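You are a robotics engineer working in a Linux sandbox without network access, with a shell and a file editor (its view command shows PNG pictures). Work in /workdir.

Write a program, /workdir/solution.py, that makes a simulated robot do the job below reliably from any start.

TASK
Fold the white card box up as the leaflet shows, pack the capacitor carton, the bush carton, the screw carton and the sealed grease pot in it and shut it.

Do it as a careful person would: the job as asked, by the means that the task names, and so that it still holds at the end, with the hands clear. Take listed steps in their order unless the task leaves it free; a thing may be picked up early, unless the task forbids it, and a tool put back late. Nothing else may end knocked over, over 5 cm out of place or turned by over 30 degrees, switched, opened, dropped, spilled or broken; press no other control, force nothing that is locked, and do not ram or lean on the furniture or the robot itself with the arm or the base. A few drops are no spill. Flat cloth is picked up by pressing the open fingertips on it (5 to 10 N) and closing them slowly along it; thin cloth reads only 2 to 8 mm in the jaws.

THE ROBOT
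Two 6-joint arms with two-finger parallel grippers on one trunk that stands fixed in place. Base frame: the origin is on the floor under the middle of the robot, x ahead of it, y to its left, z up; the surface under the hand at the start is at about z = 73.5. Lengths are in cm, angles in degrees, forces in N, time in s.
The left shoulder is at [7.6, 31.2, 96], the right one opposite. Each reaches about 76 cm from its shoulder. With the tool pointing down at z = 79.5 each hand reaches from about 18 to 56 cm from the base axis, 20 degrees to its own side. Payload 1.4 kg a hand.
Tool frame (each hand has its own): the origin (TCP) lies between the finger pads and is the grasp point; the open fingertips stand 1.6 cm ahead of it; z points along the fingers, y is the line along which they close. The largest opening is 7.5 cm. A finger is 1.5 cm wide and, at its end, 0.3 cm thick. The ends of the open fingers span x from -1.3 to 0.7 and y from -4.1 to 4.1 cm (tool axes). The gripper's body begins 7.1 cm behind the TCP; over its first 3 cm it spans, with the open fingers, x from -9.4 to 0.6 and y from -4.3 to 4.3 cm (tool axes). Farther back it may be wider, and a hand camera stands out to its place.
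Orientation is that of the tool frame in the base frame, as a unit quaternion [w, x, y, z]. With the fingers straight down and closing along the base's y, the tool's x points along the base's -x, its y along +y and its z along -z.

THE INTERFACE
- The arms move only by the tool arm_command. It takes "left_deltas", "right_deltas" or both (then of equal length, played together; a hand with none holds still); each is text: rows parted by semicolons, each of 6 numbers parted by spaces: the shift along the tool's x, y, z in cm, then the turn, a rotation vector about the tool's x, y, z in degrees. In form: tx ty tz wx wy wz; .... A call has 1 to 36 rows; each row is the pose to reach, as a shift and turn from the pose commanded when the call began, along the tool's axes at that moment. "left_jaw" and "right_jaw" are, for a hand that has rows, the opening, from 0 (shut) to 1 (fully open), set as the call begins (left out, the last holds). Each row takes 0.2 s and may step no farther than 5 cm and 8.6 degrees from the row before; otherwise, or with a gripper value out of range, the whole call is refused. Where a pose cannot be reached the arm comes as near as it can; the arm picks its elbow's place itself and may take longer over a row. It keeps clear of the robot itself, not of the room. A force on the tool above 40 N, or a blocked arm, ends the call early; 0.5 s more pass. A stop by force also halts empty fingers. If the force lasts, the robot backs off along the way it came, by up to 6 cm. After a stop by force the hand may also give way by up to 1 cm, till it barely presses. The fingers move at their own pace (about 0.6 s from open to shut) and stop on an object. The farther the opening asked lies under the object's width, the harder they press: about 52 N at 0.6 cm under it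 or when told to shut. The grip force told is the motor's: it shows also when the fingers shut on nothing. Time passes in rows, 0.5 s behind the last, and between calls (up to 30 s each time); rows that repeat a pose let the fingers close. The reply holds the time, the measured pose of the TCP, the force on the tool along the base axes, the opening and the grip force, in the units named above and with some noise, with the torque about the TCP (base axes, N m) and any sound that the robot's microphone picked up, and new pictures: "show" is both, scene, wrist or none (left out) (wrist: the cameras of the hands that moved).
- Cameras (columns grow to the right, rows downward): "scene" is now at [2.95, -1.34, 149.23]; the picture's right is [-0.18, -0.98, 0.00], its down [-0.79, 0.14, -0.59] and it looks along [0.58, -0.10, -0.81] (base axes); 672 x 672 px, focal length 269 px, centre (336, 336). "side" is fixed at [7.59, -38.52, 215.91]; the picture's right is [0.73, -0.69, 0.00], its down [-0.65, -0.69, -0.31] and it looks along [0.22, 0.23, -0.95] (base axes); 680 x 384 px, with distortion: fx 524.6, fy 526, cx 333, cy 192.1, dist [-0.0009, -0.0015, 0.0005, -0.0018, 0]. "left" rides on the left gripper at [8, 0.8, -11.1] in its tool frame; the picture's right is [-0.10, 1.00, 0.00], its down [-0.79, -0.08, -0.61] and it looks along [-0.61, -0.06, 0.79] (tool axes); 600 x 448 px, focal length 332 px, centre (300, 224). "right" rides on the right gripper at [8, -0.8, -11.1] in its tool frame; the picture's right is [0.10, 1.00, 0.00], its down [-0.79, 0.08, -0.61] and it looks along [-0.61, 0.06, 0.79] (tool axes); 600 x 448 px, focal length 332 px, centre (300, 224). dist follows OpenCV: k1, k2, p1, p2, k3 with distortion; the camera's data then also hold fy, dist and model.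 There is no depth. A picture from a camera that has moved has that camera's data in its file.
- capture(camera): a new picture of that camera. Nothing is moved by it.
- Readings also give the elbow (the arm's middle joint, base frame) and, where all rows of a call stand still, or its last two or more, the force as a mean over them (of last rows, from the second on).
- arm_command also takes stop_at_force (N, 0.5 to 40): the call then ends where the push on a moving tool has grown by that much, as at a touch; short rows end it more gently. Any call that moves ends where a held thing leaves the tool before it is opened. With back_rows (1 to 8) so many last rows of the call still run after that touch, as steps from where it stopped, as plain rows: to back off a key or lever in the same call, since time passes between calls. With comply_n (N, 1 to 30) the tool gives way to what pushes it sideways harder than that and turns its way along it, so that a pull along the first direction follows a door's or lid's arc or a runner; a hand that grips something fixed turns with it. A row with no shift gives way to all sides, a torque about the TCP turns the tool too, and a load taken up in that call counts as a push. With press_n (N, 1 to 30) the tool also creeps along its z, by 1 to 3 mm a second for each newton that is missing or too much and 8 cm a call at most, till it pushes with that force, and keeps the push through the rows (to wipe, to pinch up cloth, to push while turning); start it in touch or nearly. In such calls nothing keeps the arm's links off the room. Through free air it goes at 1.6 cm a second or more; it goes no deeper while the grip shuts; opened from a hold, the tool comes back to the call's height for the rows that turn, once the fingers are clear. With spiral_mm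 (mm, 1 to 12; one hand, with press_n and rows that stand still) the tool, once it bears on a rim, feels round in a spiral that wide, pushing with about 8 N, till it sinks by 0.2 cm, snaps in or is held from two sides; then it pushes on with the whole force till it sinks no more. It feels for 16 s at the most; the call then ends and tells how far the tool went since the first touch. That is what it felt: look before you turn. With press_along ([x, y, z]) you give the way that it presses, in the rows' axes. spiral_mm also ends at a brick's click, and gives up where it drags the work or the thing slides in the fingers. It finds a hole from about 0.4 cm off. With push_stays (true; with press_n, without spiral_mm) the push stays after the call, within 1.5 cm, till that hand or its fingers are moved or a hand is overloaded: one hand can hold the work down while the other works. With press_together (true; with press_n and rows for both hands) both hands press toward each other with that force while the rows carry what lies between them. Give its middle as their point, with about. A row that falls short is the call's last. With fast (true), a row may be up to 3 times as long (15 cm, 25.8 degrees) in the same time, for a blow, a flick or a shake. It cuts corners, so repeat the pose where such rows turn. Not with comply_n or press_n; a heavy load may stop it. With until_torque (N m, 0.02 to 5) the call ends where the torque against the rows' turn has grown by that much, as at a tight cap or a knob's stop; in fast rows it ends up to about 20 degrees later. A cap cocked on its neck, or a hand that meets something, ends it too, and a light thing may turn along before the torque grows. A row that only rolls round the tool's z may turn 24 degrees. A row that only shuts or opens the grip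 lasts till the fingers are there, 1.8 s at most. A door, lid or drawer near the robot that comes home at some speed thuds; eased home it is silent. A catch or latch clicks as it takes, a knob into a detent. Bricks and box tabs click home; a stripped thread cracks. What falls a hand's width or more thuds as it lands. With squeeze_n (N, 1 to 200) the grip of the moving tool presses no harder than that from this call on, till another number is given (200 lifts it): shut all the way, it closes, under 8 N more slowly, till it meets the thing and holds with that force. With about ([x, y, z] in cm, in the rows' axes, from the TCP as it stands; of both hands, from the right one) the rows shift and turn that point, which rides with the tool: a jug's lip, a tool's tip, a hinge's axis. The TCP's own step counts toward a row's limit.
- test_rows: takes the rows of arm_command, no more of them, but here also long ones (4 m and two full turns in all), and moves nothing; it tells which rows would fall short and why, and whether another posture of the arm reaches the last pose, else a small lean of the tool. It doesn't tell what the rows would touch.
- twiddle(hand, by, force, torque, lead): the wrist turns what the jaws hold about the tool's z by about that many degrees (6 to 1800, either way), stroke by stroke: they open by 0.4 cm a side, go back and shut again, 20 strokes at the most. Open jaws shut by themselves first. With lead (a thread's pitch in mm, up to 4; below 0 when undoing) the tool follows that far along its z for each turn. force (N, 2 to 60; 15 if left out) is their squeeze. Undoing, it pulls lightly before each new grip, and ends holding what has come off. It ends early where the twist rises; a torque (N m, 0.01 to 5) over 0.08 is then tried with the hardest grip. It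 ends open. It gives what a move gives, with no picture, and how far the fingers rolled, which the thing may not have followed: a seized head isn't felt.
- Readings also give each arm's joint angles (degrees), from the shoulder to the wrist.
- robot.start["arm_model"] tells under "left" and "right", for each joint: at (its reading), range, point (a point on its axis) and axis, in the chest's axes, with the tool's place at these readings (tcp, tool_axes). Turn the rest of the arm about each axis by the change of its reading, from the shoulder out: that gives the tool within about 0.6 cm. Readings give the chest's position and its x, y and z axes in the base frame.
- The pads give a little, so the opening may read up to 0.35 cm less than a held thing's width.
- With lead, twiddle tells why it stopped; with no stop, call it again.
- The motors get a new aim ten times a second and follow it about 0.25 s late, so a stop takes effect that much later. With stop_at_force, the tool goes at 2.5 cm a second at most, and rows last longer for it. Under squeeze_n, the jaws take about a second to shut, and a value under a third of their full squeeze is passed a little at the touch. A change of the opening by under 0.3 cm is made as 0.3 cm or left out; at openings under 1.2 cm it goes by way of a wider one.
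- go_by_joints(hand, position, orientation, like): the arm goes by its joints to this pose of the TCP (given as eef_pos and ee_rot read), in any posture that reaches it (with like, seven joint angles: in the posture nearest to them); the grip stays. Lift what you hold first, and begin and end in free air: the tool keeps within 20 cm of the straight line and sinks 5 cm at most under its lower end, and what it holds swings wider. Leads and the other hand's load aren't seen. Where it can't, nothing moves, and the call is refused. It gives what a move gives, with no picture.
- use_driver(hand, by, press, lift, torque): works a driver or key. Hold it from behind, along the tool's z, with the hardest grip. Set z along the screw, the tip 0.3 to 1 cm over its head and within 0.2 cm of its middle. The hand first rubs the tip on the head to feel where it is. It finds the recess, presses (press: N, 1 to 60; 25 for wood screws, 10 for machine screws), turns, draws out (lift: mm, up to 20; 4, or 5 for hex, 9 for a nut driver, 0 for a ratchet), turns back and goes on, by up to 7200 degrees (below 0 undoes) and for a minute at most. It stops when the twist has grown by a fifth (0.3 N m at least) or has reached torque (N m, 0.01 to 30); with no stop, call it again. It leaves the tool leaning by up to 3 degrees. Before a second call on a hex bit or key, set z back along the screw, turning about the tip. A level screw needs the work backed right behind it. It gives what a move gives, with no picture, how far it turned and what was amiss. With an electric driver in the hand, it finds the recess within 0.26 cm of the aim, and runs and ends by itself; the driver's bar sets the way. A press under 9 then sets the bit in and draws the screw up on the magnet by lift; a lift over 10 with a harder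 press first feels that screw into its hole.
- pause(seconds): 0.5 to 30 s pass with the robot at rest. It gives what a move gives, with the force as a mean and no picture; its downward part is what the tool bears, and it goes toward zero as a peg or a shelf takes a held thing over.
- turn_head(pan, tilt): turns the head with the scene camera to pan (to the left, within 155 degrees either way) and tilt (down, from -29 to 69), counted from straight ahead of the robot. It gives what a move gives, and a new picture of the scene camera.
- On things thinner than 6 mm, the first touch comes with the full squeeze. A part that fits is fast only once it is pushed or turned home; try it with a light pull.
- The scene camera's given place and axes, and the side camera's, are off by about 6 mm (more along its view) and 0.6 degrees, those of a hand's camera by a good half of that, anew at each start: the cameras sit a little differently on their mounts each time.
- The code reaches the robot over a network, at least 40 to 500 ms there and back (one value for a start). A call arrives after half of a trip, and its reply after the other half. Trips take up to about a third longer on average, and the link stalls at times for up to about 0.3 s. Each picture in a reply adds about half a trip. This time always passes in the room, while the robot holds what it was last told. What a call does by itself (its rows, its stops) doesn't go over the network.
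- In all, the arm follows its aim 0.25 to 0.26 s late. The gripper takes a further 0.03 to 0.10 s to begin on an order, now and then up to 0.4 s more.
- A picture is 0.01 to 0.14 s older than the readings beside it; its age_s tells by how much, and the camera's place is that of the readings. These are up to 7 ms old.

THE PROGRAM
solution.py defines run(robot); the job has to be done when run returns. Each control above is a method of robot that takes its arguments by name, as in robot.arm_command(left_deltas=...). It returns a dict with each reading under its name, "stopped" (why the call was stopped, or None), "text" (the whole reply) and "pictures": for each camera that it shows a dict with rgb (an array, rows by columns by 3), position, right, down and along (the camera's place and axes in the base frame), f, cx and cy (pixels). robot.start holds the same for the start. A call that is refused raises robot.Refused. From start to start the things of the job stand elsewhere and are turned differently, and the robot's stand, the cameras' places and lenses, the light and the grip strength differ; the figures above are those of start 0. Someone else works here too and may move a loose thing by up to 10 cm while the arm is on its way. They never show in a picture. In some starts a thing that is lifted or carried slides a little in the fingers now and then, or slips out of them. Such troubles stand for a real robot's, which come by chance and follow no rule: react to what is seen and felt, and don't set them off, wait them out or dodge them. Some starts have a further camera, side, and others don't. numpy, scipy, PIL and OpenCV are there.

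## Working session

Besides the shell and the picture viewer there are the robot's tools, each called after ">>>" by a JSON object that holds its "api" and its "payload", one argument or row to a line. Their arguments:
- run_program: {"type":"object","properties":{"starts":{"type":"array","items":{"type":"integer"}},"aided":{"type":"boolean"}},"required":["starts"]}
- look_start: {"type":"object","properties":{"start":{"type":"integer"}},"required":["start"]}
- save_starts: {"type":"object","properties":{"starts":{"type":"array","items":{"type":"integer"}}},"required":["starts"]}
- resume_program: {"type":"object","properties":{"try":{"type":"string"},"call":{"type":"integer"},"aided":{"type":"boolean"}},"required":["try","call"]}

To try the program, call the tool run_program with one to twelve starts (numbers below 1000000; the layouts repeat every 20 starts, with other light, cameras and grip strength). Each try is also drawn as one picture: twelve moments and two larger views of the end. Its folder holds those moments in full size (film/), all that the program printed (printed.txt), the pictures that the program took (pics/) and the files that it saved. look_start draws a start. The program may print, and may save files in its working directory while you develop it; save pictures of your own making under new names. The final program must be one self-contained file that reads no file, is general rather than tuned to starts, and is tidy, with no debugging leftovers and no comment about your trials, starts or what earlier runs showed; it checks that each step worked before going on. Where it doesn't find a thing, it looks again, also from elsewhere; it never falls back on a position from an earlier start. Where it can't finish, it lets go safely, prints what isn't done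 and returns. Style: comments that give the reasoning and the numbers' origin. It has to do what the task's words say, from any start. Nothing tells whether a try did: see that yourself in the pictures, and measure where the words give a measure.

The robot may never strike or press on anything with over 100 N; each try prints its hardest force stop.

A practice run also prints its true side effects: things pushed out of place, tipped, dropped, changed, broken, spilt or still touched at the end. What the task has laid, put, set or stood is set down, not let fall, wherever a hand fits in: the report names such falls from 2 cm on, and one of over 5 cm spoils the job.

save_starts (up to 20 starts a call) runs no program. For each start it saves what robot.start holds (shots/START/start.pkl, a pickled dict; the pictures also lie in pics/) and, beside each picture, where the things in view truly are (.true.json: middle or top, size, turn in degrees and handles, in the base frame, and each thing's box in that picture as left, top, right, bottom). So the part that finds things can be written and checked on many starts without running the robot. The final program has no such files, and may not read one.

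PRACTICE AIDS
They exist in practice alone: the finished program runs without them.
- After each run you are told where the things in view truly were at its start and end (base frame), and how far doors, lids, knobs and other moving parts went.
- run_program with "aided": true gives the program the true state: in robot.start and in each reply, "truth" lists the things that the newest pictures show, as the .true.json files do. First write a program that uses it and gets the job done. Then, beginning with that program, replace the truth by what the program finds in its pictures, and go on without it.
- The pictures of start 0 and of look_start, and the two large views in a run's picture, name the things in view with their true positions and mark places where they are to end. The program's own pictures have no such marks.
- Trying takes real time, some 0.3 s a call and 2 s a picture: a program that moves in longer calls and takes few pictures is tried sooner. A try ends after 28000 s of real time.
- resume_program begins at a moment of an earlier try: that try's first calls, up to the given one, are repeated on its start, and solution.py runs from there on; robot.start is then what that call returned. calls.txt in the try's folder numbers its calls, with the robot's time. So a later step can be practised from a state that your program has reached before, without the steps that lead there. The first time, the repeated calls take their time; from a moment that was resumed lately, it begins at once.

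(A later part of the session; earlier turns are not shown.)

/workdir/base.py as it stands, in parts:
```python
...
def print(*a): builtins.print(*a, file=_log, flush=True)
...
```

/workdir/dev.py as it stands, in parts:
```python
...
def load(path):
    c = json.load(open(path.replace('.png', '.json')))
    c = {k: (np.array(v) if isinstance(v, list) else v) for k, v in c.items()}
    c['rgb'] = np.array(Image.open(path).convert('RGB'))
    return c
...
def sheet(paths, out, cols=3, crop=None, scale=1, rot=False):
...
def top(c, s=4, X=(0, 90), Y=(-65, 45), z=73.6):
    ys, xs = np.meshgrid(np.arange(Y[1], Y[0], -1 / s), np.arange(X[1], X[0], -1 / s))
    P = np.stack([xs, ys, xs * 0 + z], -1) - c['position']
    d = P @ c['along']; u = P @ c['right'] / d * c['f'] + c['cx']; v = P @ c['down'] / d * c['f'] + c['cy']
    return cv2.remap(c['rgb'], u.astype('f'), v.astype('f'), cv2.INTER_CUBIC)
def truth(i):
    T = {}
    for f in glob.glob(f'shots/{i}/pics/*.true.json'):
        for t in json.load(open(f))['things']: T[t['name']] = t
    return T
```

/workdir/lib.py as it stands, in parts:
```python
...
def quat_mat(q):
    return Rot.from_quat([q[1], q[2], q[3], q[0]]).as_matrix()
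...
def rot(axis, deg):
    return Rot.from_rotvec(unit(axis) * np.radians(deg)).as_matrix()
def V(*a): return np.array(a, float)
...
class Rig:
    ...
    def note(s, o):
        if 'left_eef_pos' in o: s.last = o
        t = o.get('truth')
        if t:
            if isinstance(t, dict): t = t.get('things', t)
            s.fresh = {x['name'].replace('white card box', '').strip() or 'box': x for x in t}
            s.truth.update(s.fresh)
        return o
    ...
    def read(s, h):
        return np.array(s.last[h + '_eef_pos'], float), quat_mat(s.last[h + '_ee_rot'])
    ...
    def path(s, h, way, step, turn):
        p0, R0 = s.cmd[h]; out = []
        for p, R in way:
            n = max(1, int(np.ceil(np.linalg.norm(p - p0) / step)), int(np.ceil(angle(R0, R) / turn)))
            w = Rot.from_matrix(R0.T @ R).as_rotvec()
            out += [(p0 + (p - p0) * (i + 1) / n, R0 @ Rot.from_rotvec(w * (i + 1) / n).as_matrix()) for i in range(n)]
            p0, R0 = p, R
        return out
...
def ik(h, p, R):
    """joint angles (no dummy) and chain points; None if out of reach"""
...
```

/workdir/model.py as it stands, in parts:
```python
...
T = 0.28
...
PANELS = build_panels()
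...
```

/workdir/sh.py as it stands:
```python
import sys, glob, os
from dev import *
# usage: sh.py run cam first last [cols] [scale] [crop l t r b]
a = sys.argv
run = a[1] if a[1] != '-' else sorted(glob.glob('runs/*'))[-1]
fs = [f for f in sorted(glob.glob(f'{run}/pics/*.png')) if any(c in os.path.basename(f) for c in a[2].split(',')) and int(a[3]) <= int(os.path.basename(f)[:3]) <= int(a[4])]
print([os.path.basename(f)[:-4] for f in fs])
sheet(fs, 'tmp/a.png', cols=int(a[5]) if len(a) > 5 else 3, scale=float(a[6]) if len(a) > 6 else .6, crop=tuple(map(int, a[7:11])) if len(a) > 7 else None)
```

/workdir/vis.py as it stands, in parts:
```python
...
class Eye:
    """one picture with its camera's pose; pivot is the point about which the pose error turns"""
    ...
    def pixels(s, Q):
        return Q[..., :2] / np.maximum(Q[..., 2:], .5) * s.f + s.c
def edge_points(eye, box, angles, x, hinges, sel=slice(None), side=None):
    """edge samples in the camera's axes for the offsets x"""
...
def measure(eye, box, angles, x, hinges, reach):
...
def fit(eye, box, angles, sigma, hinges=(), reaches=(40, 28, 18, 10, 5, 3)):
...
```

```bash
cd /workdir; cut -c1-220 runs/021_start8/log.txt; ls runs/021_start8/pics/*.png | wc -l; python3 sh.py runs/021_start8 right,scene 0 99 4 0.5
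```

```text
bw=-0 fw=0 iw=-0 lbe=0 lfe=0 llw=0 ls=48 lid=0 rs=0 wt=-0 box [38.4, -19.0, 73.7] -176.0 0
6  l tip [ 2.09 -6.07  0.95] cmd [ 2. -6.  0.] F [ 0.1  -2.81 14.2 ] dR 0.4 open 0.0
7  l tip [ 2.22 -6.79 -0.18] cmd [ 2.6  -9.22 -2.71] F [ 3.97 -3.39 33.  ] dR 5.3 open 0.0
8 down out 5.00 z 2.22 [-0.03 -0.4   1.7 ] [ 4.   -2.99 32.6 ] bw=-0 fw=0 iw=-0 lbe=0 lfe=0 llw=0 ls=48 rfe=0 rs=0 wt=-0 box [38.4, -19.0, 73.6] -176.0 0
9 60 out 1.16 z 3.33 [-4.55  0.82  0.4 ] [ 2.53 -2.58 33.2 ] bw=-0 fw=0 iw=-0 lbe=0 lfe=0 llw=0 ls=78 rfe=0 rs=0 wt=-0 box [38.4, -19.0, 73.6] -176.0 0
10 75 out -0.01 z 3.45 [-9.44 -0.24 -3.7 ] [ 2.25 -2.16 33.8 ] bw=-0 fw=0 iw=-0 lbe=0 lfe=0 ls=92 lid=0 rfe=0 rs=0 wt=-0 box [38.4, -19.0, 73.7] -176.0 0
11 90 out -1.28 z 3.69 [-9.16  0.84 -0.8 ] [ 3.44 -0.94 33.3 ] bw=0 fw=0 iw=-0 lbe=0 lfe=0 ls=111 lid=-0 rfe=0 rs=0 wt=-0 box [38.3, -19.0, 73.6] -176.0 0
12 105 out -2.48 z 3.61 [-8.92  1.53 -2.4 ] [ 3.29 -1.73 32.3 ] bw=-0 fw=0 iw=-0 lbe=0 lfe=0 ls=127 rbe=0 rfe=0 rs=0 wt=-0 box [38.3, -19.0, 73.6] -176.0 0
13 120 out -3.15 z 3.27 [-8.2   0.27  1.2 ] [ 2.42 -1.17 33.4 ] bw=0 fw=0 iw=-0 lbe=-2 lfe=-2 ls=135 rbe=0 rfe=0 rs=0 wt=-0 box [38.3, -19.0, 73.6] -176.0 0
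14 135 out -3.46 z 2.92 [-5.88  0.51  7.8 ] [ 3.54 -1.05 33.3 ] bw=0 fw=0 iw=-0 lbe=-9 lfe=-9 ls=140 rbe=0 rfe=0 rs=0 wt=-0 box [38.3, -19.0, 73.6] -176.0 0
15 150 out -3.81 z 2.39 [-1.63  1.02 16.4 ] [ 3.3  -1.53 33.2 ] bw=0 fw=0 iw=-0 lbe=-22 lfe=-22 ls=145 rbe=0 rfe=0 rs=0 wt=-0 box [38.3, -19.0, 73.6] -176.0 0
16 165 out -3.94 z 1.62 [ 1.13  4.73 22.5 ] [ 2.78 -1.8  32.8 ] bw=0 fw=0 iw=-0 lbe=-47 lfe=-47 ls=153 rbe=0 rfe=0 rs=0 wt=-0 box [38.3, -19.0, 73.6] -176.0 0
17 175 out -4.08 z 1.06 [ 2.04  4.77 25.1 ] [ 2.63 -1.09 32.1 ] bw=0 fw=0 iw=-0 lbe=-78 lfe=-78 ls=161 rbe=0 rfe=0 rs=0 wt=-0 box [38.3, -19.0, 73.6] -176.0 0
   ! 18 None ['right hand out of reach, approached as far as the arm can: row 9 (row 9: the arm would meet the other arm; short by 0.3 cm and 0.0 degrees)']
18 free out -0.86 z 6.40 [ 0.46 -0.63 -3.1 ] [ 3.1  -1.52 32.4 ] bw=0 fw=0 iw=-0 lbe=-38 lfe=-38 ls=88 lid=-0 rfe=0 rs=0 wt=-0 box [38.3, -19.0, 73.6] -176.0 0
19 later out -0.84 z 6.50 [-0.14 -0.59 -0.9 ] [ 0.63 -1.05 33.8 ] bw=-0 fw=0 iw=-0 lbe=-38 lfe=-38 ls=88 lid=0 rfe=0 rs=0 wt=-0 box [38.3, -19.0, 73.6] -176.0 0
15
['051_right', '052_right', '053_scene', '062_right', '063_right', '065_right', '066_right', '067_right', '068_right', '070_right', '071_right', '072_right', '073_right', '073_scene', '076_right']
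```

View /workdir/tmp/a.png

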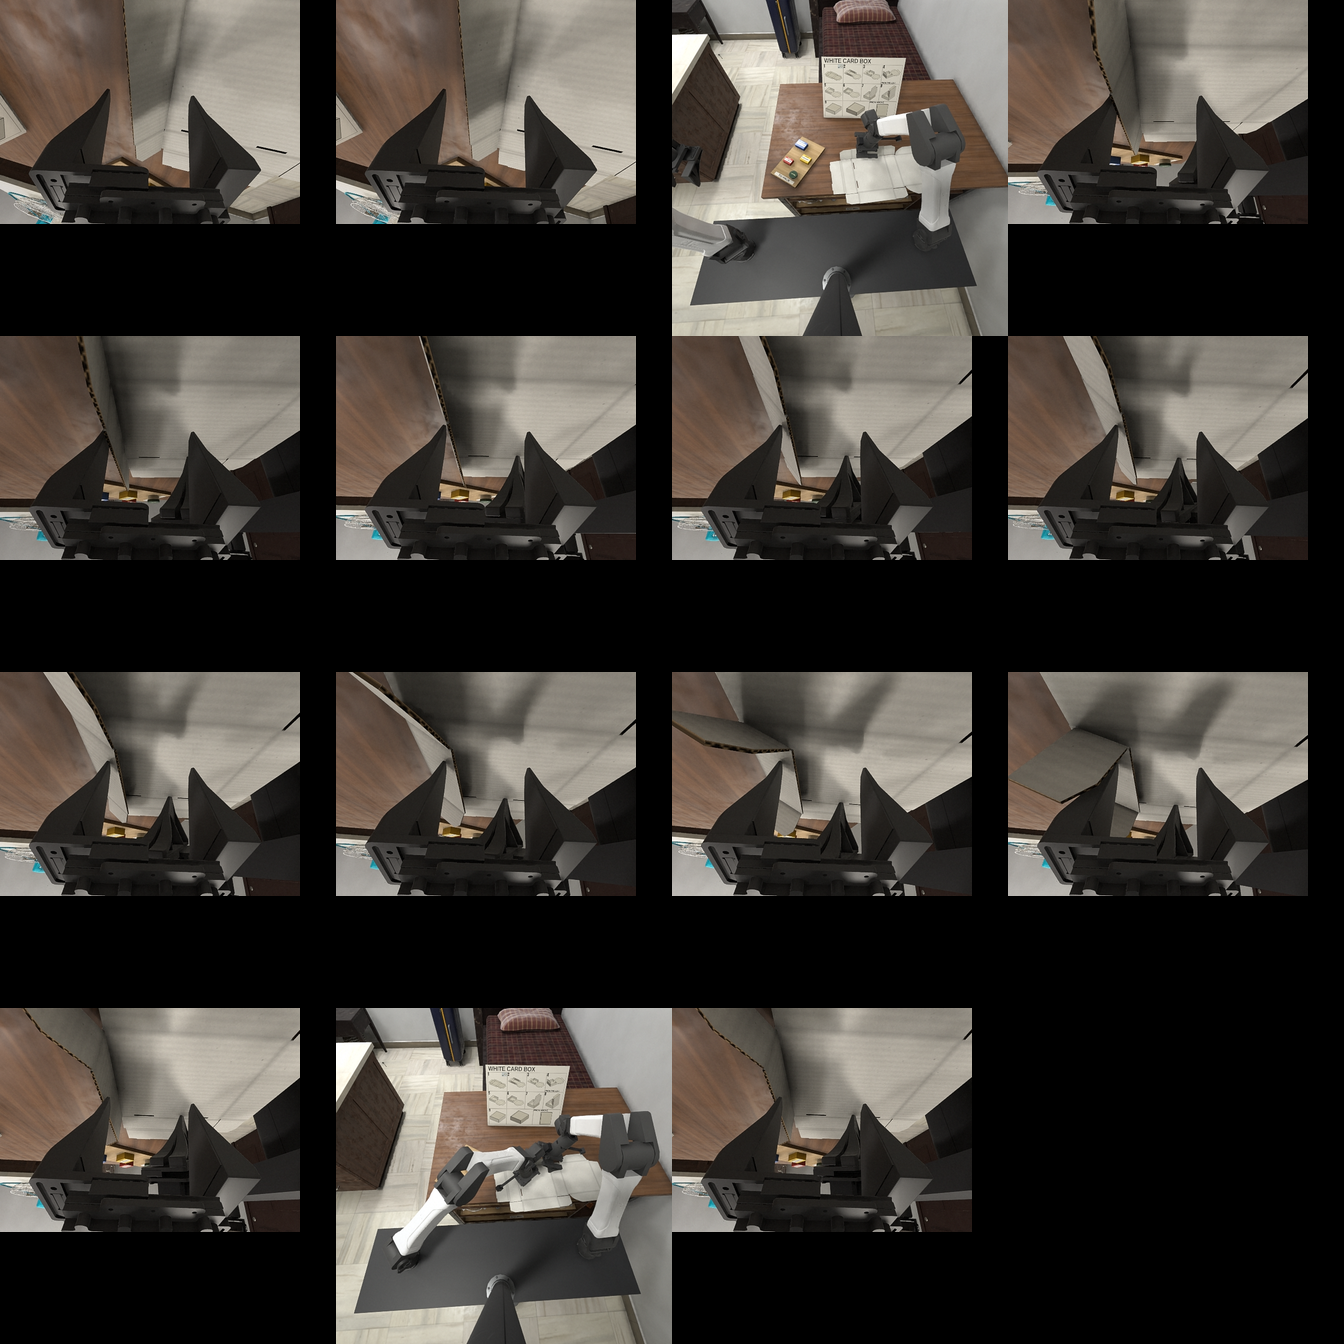

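```bash
cd /workdir; python3 -c "
from dev import *
sheet([f'shots/{i}/pics/000_right.png' if glob.glob(f'shots/{i}/pics/000_right.png') else glob.glob(f'shots/{i}/pics/*right.png')[0] for i in range(20)],'tmp/a.png',cols=5,scale=.45)"
```

```text
(no output)
```

View /workdir/tmp/a.png

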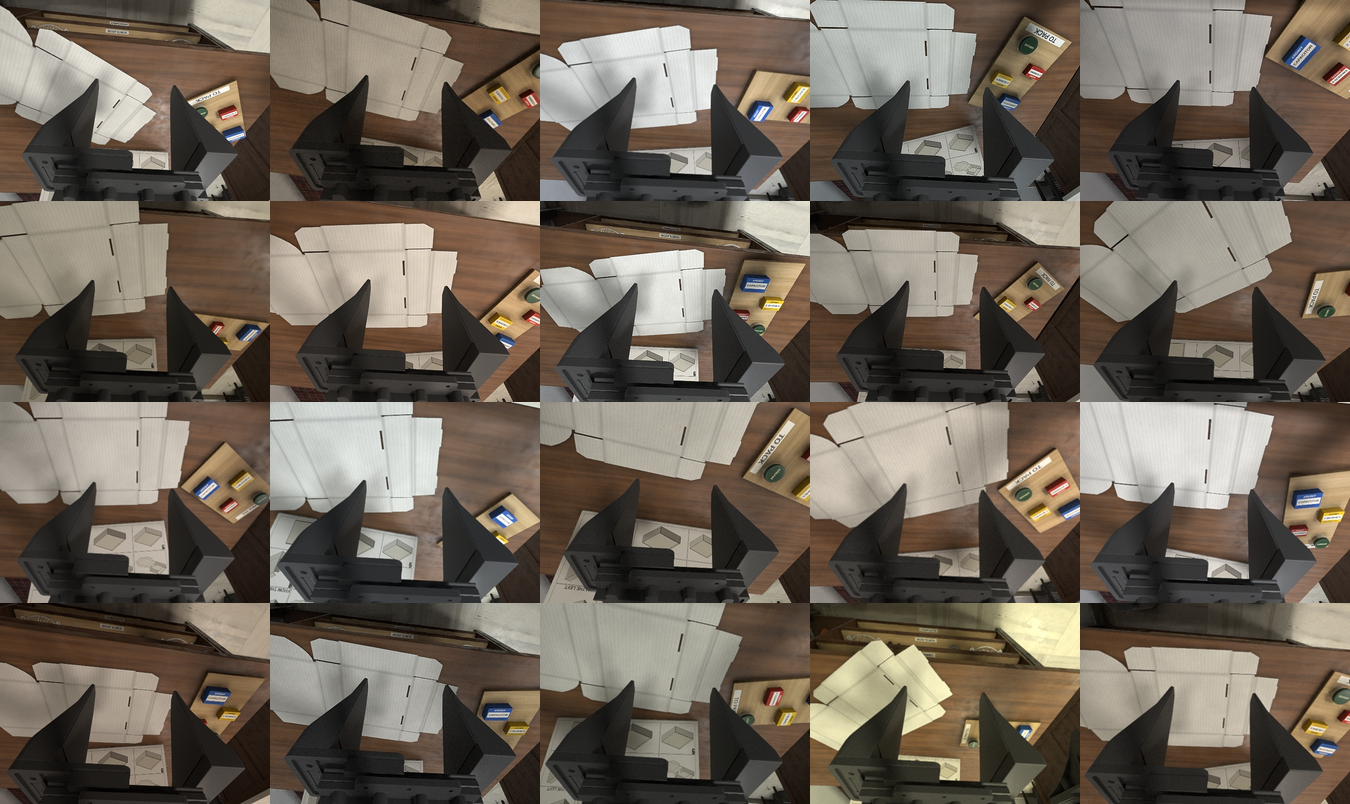

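```bash
cd /workdir; cat mk.sh mklib.sh log.sh; ls runs/006_start7/pics/*.png runs/011_start8/pics/*.png | xargs -n1 basename | tr '\n' ' '; cat runs/011_start8/pics/00[1-9]_right.json | head -c 900; echo; sed -n '/^def run/,$p' runs/011_start8/solution.py; cat tmp/ba.py | head -80
```

```text
#!/bin/bash
cd /workdir; cat base.py kin.py "$@" > solution.py; python3 -m py_compile solution.py
#!/bin/bash
cd /workdir; (sed -e "/^_log = /d" -e "/^def print/d" base.py; cat kin.py) > lib.py
#!/bin/bash
D=$(/workdir/last.sh $1); sed -E 's/ [a-z]+=-?0\b//g' $D/log.txt | cut -c1-${W:-190}
000_left.png 000_right.png 000_scene.png 000_side.png 002_right.png 010_right.png 013_right.png 019_right.png 024_right.png 029_right.png 032_right.png 033_right.png 034_right.png 036_right.png 037_right.png 038_right.png 040_right.png 041_right.png 043_right.png 000_left.png 000_right.png 000_scene.png 000_side.png 002_right.png 004_right.png 005_right.png 006_right.png 008_right.png 009_right.png 010_right.png 011_right.png 013_right.png 014_right.png 015_right.png 017_right.png 018_right.png 019_right.png 021_right.png 022_right.png 024_left.png 026_left.png 027_left.png 028_left.png 030_left.png 033_left.png {"position": [41.36, -19.95, 99.41], "right": [-0.9919, -0.1267, -0.0094], "down": [-0.0988, 0.7227, 0.684], "along": [-0.0798, 0.6794, -0.7294], "f": 331.5, "cx": 300.0, "cy": 224.0, "age_s": 0.036}{"position": [41.33, -19.87, 99.38], "right": [-0.9917, -0.1281, -0.0088], "down": [-0.0995, 0.7236, 0.683], "along": [-0.0812, 0.6783, -0.7304], "f": 331.5, "cx": 300.0, "cy": 224.0, "age_s": 0.029}{"position": [41.38, -19.98, 99.25], "right": [-0.9919, -0.1268, -0.0091], "down": [-0.0983, 0.7196, 0.6874], "along": [-0.0806, 0.6827, -0.7262], "f": 331.5, "cx": 300.0, "cy": 224.0, "age_s": 0.046}{"position":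 [41.37, -19.96, 99.25], "right": [-0.9919, -0.1273, -0.0089], "down": [-0.0985, 0.72, 0.687], "along": [-0.081, 0.6822, -0.7266], "f": 331.5, "cx": 300.0, "cy": 224.0, "age_s": 0.02}{"position": [41.2, -12.05, 97.21], "right": [-0.9912, -0.1317, -0.0093], "down": [-0.1017, 0.7172, 0.6894]
def run(robot):
    r = Rig(robot); o, B = r.box(); X, Y, Z = B.T
    W = lambda *a: o + B @ V(*a)
    RR = frame(-Z - 0.1 * Y, Y); RL = frame(-Z + 0.3 * Y, -Y)
    r.move(left=(V(28, 35, 95), frame(-Z, V(-1, 0, 0))))
    for j in (1, .6, .3, 0):
        r.move(right=[(W(0, -8, 14), RR)] * 5, right_jaw=j, show='wrist')
    for p, R in (((0, -16, 12), RR), ((8, -12, 6), RR), ((-7, -12, 6), RR), ((0, 5, 12), RR), ((-8, 4, 5), RR), ((9, 4, 5), RR), ((0, 18, 12), RR), ((-8, 20, 6), RR), ((8, 22, 6), RR),
                 ((-8, 20, 14), frame(-Z, X)), ((-8, 0, 14), frame(-Z, X)), ((-6, -12, 14), frame(-Z, X))):
        r.move(right=(W(*p), R), show='wrist')
    # fingers seen by the other hand
    r.move(right=(V(40, -6, 82), frame(-Z, V(-1, 0, 0))), right_jaw=0)
    for j in (1, .6, .3, 0):
        r.move(left=[(V(35, 30, 85), frame(-Z, V(-1, 0, 0)))] * 5, left_jaw=j, show='wrist')
    r.move(left=(V(40, 4, 80), frame(-Z + 1.0 * Y, -Y)), show='wrist')
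    r.move(right=(V(40, -6, 82), frame(-Z, V(0, -1, 0))), right_jaw=1); r.look('left')
    r.move(left=(V(30, 30, 95), frame(-Z, V(-1, 0, 0))), right=(V(35, -20, 90), frame(-Z, V(-1, 0, 0))))
    t = robot.test_rows(right_deltas='25 10 0 0 0 0'); print(t)
    t = robot.test_rows(right_deltas='0 45 0 0 0 0'); print(t)
    t = robot.test_rows(right_deltas='0 5 0 0 0 0; 0 5 3 0 0 0', left_deltas='0 -20 0 0 0 0; 0 -40 0 0 0 0'); print(t)
import sys; sys.path.insert(0,'.')
exec(open('lib.py').read())
from dev import load, sheet, Image, glob
from scipy.optimize import least_squares
T=.28
names='iy ty ta tb ix ey ex cx cy sx fy fa fb ly lx w0 w1 w2 w3 w4 w5 wx wy wr'.split()
p0=dict(iy=19.6,ty=19.85,ta=3.4,tb=6.6,ix=8.85,ey=14.3,ex=14.3,cx=13.3,cy=12.2,sx=14.5,fy=34.75,fa=8.3,fb=7.2,ly=30.3,lx=8.75,w0=14.6,w1=9.5,w2=16,w3=11.25,w4=17.6,w5=12.4,wx=13.2,wy=27.8,wr=29.6)
def segs(p):
    g=lambda *a:[(a[i],a[i+1]) for i in range(len(a)-1)]
    P=type('P',(),p)
    S=g((0,-P.iy),(P.ta-.2,-P.iy))+g((P.ta+.2,-P.ty),(P.tb-.2,-P.ty))+g((P.tb+.3,-P.iy),(P.ix,-P.iy),(P.ix,-14.8))
    S+=g((9.5,-P.ey),(P.cx,-P.ey),(P.ex,-P.cy),(P.ex,-8.5))+g((P.sx,-8.2),(P.sx,8.2))+g((P.ex,8.5),(P.ex,P.cy),(P.cx,P.ey),(10.8,P.ey))
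    S+=g((P.w1,P.w0),(P.w3,16),(P.w5,17.6),(P.wx,19.4),(P.wx,P.wy),(8.75,P.wr))+g((P.fa,30.4),(P.fb,P.fy),(0,P.fy))
    S=np.array(S); return np.concatenate([S,(S*[-1,1])[:,::-1]])
S0=segs(p0); idx=[(i,t) for i,(a,b) in enumerate(S0) for t in np.arange(.25,np.linalg.norm(b-a)-.2,.3)/np.linalg.norm(b-a)]
I=np.array([i for i,t in idx]); Tt=np.array([t for i,t in idx])[:,None]
def pts(p):
    S=segs(p); q=S[I,0]*(1-Tt)+S[I,1]*Tt; return np.c_[q,np.full(len(q),T)]
D=S0[I,1]-S0[I,0]; D/=np.linalg.norm(D,axis=1)[:,None]; D=np.c_[D,0*I]; N=np.c_[D[:,1],-D[:,0],0*I]
class View:
    def __init__(s,f,o,yaw):
        s.f=f;c=s.c=load(f); B=rot([0,0,1],yaw); s.Rc=B.T@np.column_stack([c['right'],c['down'],c['along']]); s.pc=B.T@(c['position']-o); s.x=np.zeros(6)
        im=cv2.GaussianBlur(c['rgb'].astype('f'),(0,0),.7)+4; s.C=np.log(im[...,0]/im[...,2]); s.L=im[...,2]
    def proj(s,P,x):
        c=s.c;Q=(P-s.pc-x[:3])@(Rot.from_rotvec(x[3:]).as_matrix()@s.Rc); return Q[:,:2]/Q[:,2:]*c['f']+[c['cx']-.5,c['cy']-.5],Q[:,2]
    def measure(s,P,rng):
        x=s.x;u,z=s.proj(P,x); t=s.proj(P+D*.1,x)[0]-u; t/=np.linalg.norm(t,axis=1)[:,None]; n=np.c_[-t[:,1],t[:,0]]
        n*=np.sign(((s.proj(P+N*.1,x)[0]-u)*n).sum(1))[:,None]
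        k=np.arange(-rng-4,rng+4.1,.5); G=u[:,None]+n[:,None]*k[:,None]
        g=lambda I:cv2.remap(I,G[...,0].astype('f'),G[...,1].astype('f'),cv2.INTER_LINEAR,borderValue=np.nan)
        L,C=g(s.L),g(s.C)
        gr=np.nan_to_num(L[:,7:-9]-L[:,9:-7]); ok=(C[:,16:]-C[:,:-16]>.18)&(C[:,:-16]<.3)&(L[:,:-16]>60)&(L[:,:-16]>L[:,16:]*1.2)
        j=np.where(ok,gr,0)[:,1:-1].argmax(1)+1; r=np.arange(len(j)); a,b,c=gr[r,j-1],gr[r,j],gr[r,j+1]
        s.good=(b>6)&(z>3)&ok[r,j]&(b>=a)&(b>=c)
        s.tgt=u+n*(k[8:-8][j]+.5*np.clip(.5*(a-c)/(a-2*b+c-1e-6),-.5,.5))[:,None]; s.n=n
    def res(s,P,x): return np.r_[((s.proj(P[s.good],x)[0]-s.tgt[s.good])*s.n[s.good]).sum(1),x[:3]*.3,x[3:]*3]
    def fit(s,P):
        for rng in (40,30,20,12,6,4,3):
            s.measure(P,rng); s.x=least_squares(lambda x:s.res(P,x),s.x,loss='soft_l1',f_scale=max(.5,rng/8)).x
if __name__=='__main__':
    Vs=[View(f,V(40.6,-18.4,73.5),-177.8) for f in sorted(glob.glob('runs/011_start8/pics/*right.png'))]+[View(f,V(45.7,-11.3,73.5),-168) for f in sorted(glob.glob('runs/006_start7/pics/*right.png'))[7:]]
    for v in Vs: v.fit(pts(p0))
    free=[n for n in names if n not in('sx','ta','tb','w2','w4','ly','lx')]; p=dict(p0)
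    for it in range(3):
        for v in Vs: v.measure(pts(p),3)
        def f(y):
            q=dict(p); q.update(zip(free,y)); P=pts(q)
            return np.concatenate([v.res(P,y[len(free)+6*i:][:6]) for i,v in enumerate(Vs)]+[y[:len(free)]-[p0[n] for n in free]])
        y=least_squares(f,np.concatenate([[p[n] for n in free]]+[v.x for v in Vs]),loss='soft_l1',f_scale=.4,max_nfev=12).x
        p.update(zip(free,y))
        for i,v in enumerate(Vs): v.x=y[len(free)+6*i:][:6]
    print({k:round(float(v),2) for k,v in p.items()})
    for v in Vs[::2]: print(v.f[-13:],v.x[:3],np.degrees(v.x[3:]),v.good.sum(),np.median(abs(v.res(pts(p),v.x))).round(2))
```

```bash
cd /workdir; ./mklib.sh; cat > tmp/t1.py <<'EOF'
import sys; sys.path.insert(0,'.')
for f in ('lib.py','model.py','vis.py'): exec(open(f).read())
from dev import load, glob
CAM={'right':V(8,-.8,-11.1),'left':V(8,.8,-11.1)}
import json
s=pickle.load(open('shots/8/start.pkl','rb'))
M={}
for h in CAM:
    p,R=V(*s[h+'_eef_pos']),quat_mat(s[h+'_ee_rot']); c=s['pictures'][h]
    A=np.column_stack([c['right'],c['down'],c['along']]); M[h]=(R.T@(V(*c['position'])-p),R.T@A); print(h,M[h][0]); print(np.round(M[h][1],3))
out=[]
for f in sorted(glob.glob('runs/011_start8/pics/*right.png')):
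    c=load(f); A=np.column_stack([c['right'],c['down'],c['along']]); R=A@M['right'][1].T; R=Rot.from_matrix(R).as_matrix(); p=c['position']-R@M['right'][0]
    e=Eye(c,c['position'],A,p); t=time.time()
    x,n,tot=fit(e,(40.6,-18.4,-177.8),{},V(1e-3,1e-3,1e-3,1,1,1,3,3,3))
    q=ik('right',p,R)[0]
    print(f[-13:-4],'q',np.round(q),'dp',x[3:6],'dr',x[6:9],n,tot,'%.1fs'%(time.time()-t))
    out.append((p,R,x[3:9],n))
pickle.dump(out,open('tmp/e11.pkl','wb'))
EOF
python3 tmp/t1.py
```

```text
right [  8.04  -0.82 -11.07]
[[ 0.1  -0.79 -0.61]
 [ 0.99  0.08  0.06]
 [ 0.   -0.61  0.79]]
left [  7.95   0.79 -11.09]
[[-0.1  -0.79 -0.61]
 [ 0.99 -0.08 -0.06]
 [ 0.   -0.61  0.79]]
000_right q [41. 10. 85. 84. 90. 41.] dp [-0.69  0.18  0.58] dr [ 1.27 -0.27 -1.95] 315 353 0.2s
002_right q [ 33.  31.  85.  62.  85. -59.] dp [-0.01 -0.52  0.5 ] dr [ 1.02  0.87 -1.43] 105 158 0.2s
004_right q [ 33.  31.  85.  62.  85. -59.] dp [ 0.07 -0.6   0.5 ] dr [ 1.09  1.   -1.53] 99 158 0.2s
005_right q [ 33.  31.  85.  61.  85. -59.] dp [-0.08 -0.55  0.47] dr [ 1.05  0.79 -1.52] 101 158 0.2s
006_right q [ 33.  31.  85.  61.  85. -59.] dp [-0.05 -0.57  0.47] dr [ 1.11  0.83 -1.51] 106 158 0.2s
008_right q [ 41.  42.  71.  63.  85. -51.] dp [-0.26 -0.54  0.47] dr [ 1.24  0.58 -1.8 ] 83 115 0.2s
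009_right q [ 44.  29. 108.  40.  85. -48.] dp [-0.32 -0.52 -0.06] dr [ 2.23 -0.11 -2.88] 62 111 0.1s
010_right q [ 32.  55.  62.  60.  85. -59.] dp [ 0.01 -0.61  0.38] dr [ 1.18  0.86 -1.65] 90 118 0.2s
011_right q [ 14.  23. 102.  54.  85. -77.] dp [-0.14 -0.45  0.57] dr [ 0.56  0.08 -2.08] 102 232 0.1s
013_right q [ 13.  45.  83.  51.  85. -78.] dp [-0.13 -0.21  0.2 ] dr [ 2.25 -0.8  -1.32] 69 192 0.2s
014_right q [ 20.  14. 132.  32.  85. -72.] dp [-0.27 -0.57  0.44] dr [ 1.06 -0.06 -2.19] 70 182 0.2s
015_right q [ -7.  22. 102.  56.  85. -99.] dp [-0.1  -0.59  0.67] dr [ 0.52 -0.48 -2.13] 137 325 0.1s
017_right q [  -8.   44.   81.   55.   85. -100.] dp [-0.72  0.55  1.57] dr [-6.77 -3.06 -3.92] 71 312 0.2s
018_right q [ -17.   17.  127.   39.   85. -109.] dp [-0.09 -0.49  0.66] dr [ 0.53 -0.49 -1.97] 119 324 0.1s
019_right q [-10.  52.  50.  78.  90. -12.] dp [-0.32 -0.13  0.59] dr [ 1.24 -0.96 -2.2 ] 153 155 0.1s
021_right q [14. 53. 48. 79. 90. 12.] dp [-0.31 -0.04  0.6 ] dr [ 1.67 -0.15 -1.77] 156 163 0.2s
022_right q [28. 63. 29. 88. 90. 26.] dp [-0.37  0.1   0.68] dr [ 1.39  0.5  -1.83] 119 128 0.2s
```

```bash
cd /workdir; cat >> tmp/t1.py <<'EOF'
ims=[]
for k in ('011','013','017','009'):
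    f=f'runs/011_start8/pics/{k}_right.png'
    c=load(f); A=np.column_stack([c['right'],c['down'],c['along']]); R=A@M['right'][1].T; R=Rot.from_matrix(R).as_matrix(); p=c['position']-R@M['right'][0]
    e=Eye(c,c['position'],A,p); box=(40.6,-18.4,-177.8)
    x,n,tot=fit(e,box,{},V(1e-3,1e-3,1e-3,1,1,1,3,3,3))
    im=c['rgb'].copy()
    for u in e.pixels(edge_points(e,box,{},x,())[0]): cv2.circle(im,tuple(np.round(u).astype(int)),1,(255,0,0),-1)
    for u in measure(e,box,{},x,(),3)[2]: cv2.circle(im,tuple(np.round(u).astype(int)),1,(0,255,0),-1)
    ims.append(im)
from dev import sheet
sheet(ims,'tmp/a.png',cols=2)
EOF
python3 tmp/t1.py >/dev/null
```

```text
(no output)
```

View /workdir/tmp/a.png

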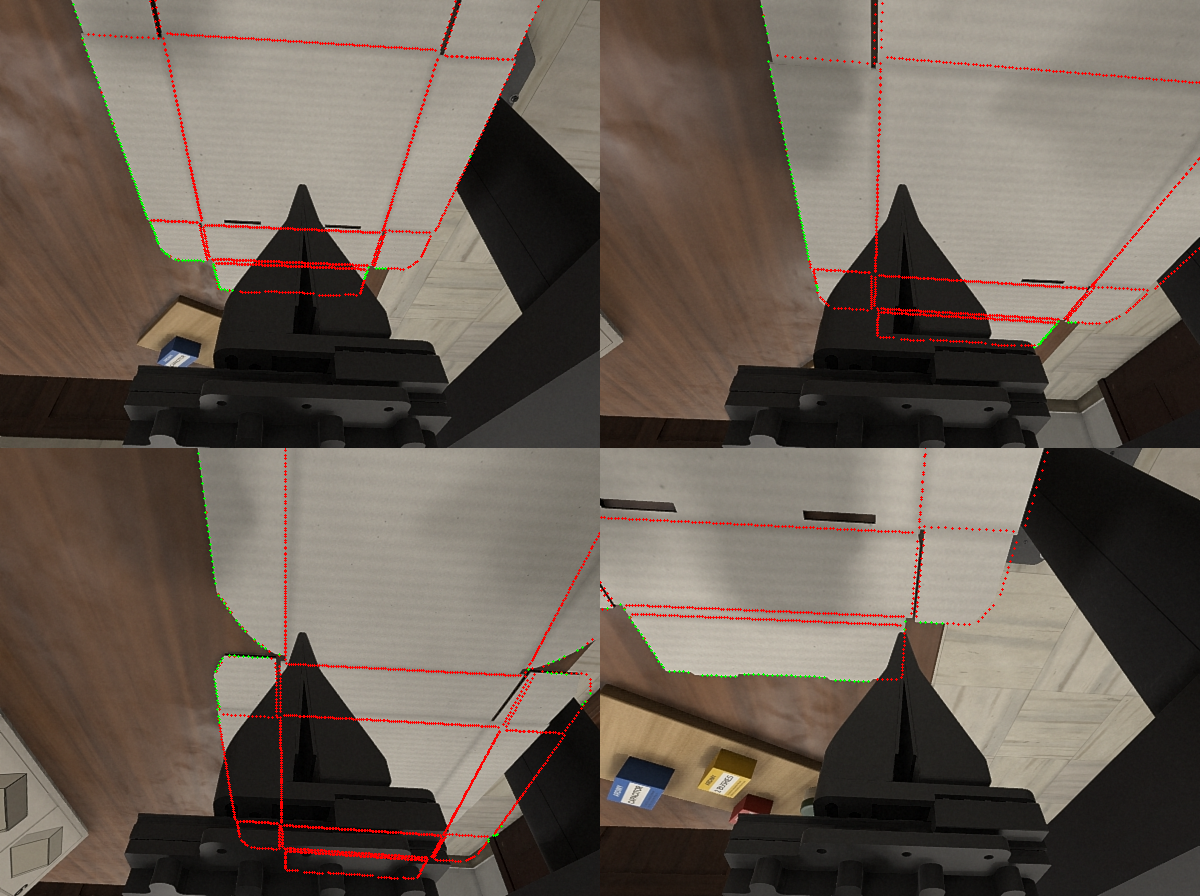

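```bash
cd /workdir
cat > tmp/t2.py <<'EOF'
import sys; sys.path.insert(0,'.')
for f in ('lib.py','model.py'): exec(open(f).read())
from dev import *
ims=[]
for i in range(20):
    c=load(glob.glob(f'shots/{i}/pics/*scene.png')[0]); s=3; X=(5,95);Y=(-65,45)
    im=top(c,s,X,Y).copy(); Tr=truth(i); b=Tr['white card box']; B=rot([0,0,1],b['yaw'])[:2,:2]
    px=lambda P:np.round(np.c_[(Y[1]-P[:,1])*s,(X[1]-P[:,0])*s]).astype(np.int32)
    im=top(c,s,X,Y); im=np.ascontiguousarray(im if im.shape[0]==(X[1]-X[0])*s else im.transpose(1,0,2))
    for p in PANELS.values(): cv2.polylines(im,[px(p['outline']@B.T+b['centre'][:2])],True,(255,0,0),1)
    for x in (20,40,60,80): cv2.line(im,(0,(X[1]-x)*s),(12,(X[1]-x)*s),(0,255,0),1)
    cv2.putText(im,str(i),(15,15),0,.55,(0,255,255),2); ims.append(im)
sheet(ims,'tmp/a.png',cols=5)
EOF
python3 tmp/t2.py
```

```text
(no output)
```

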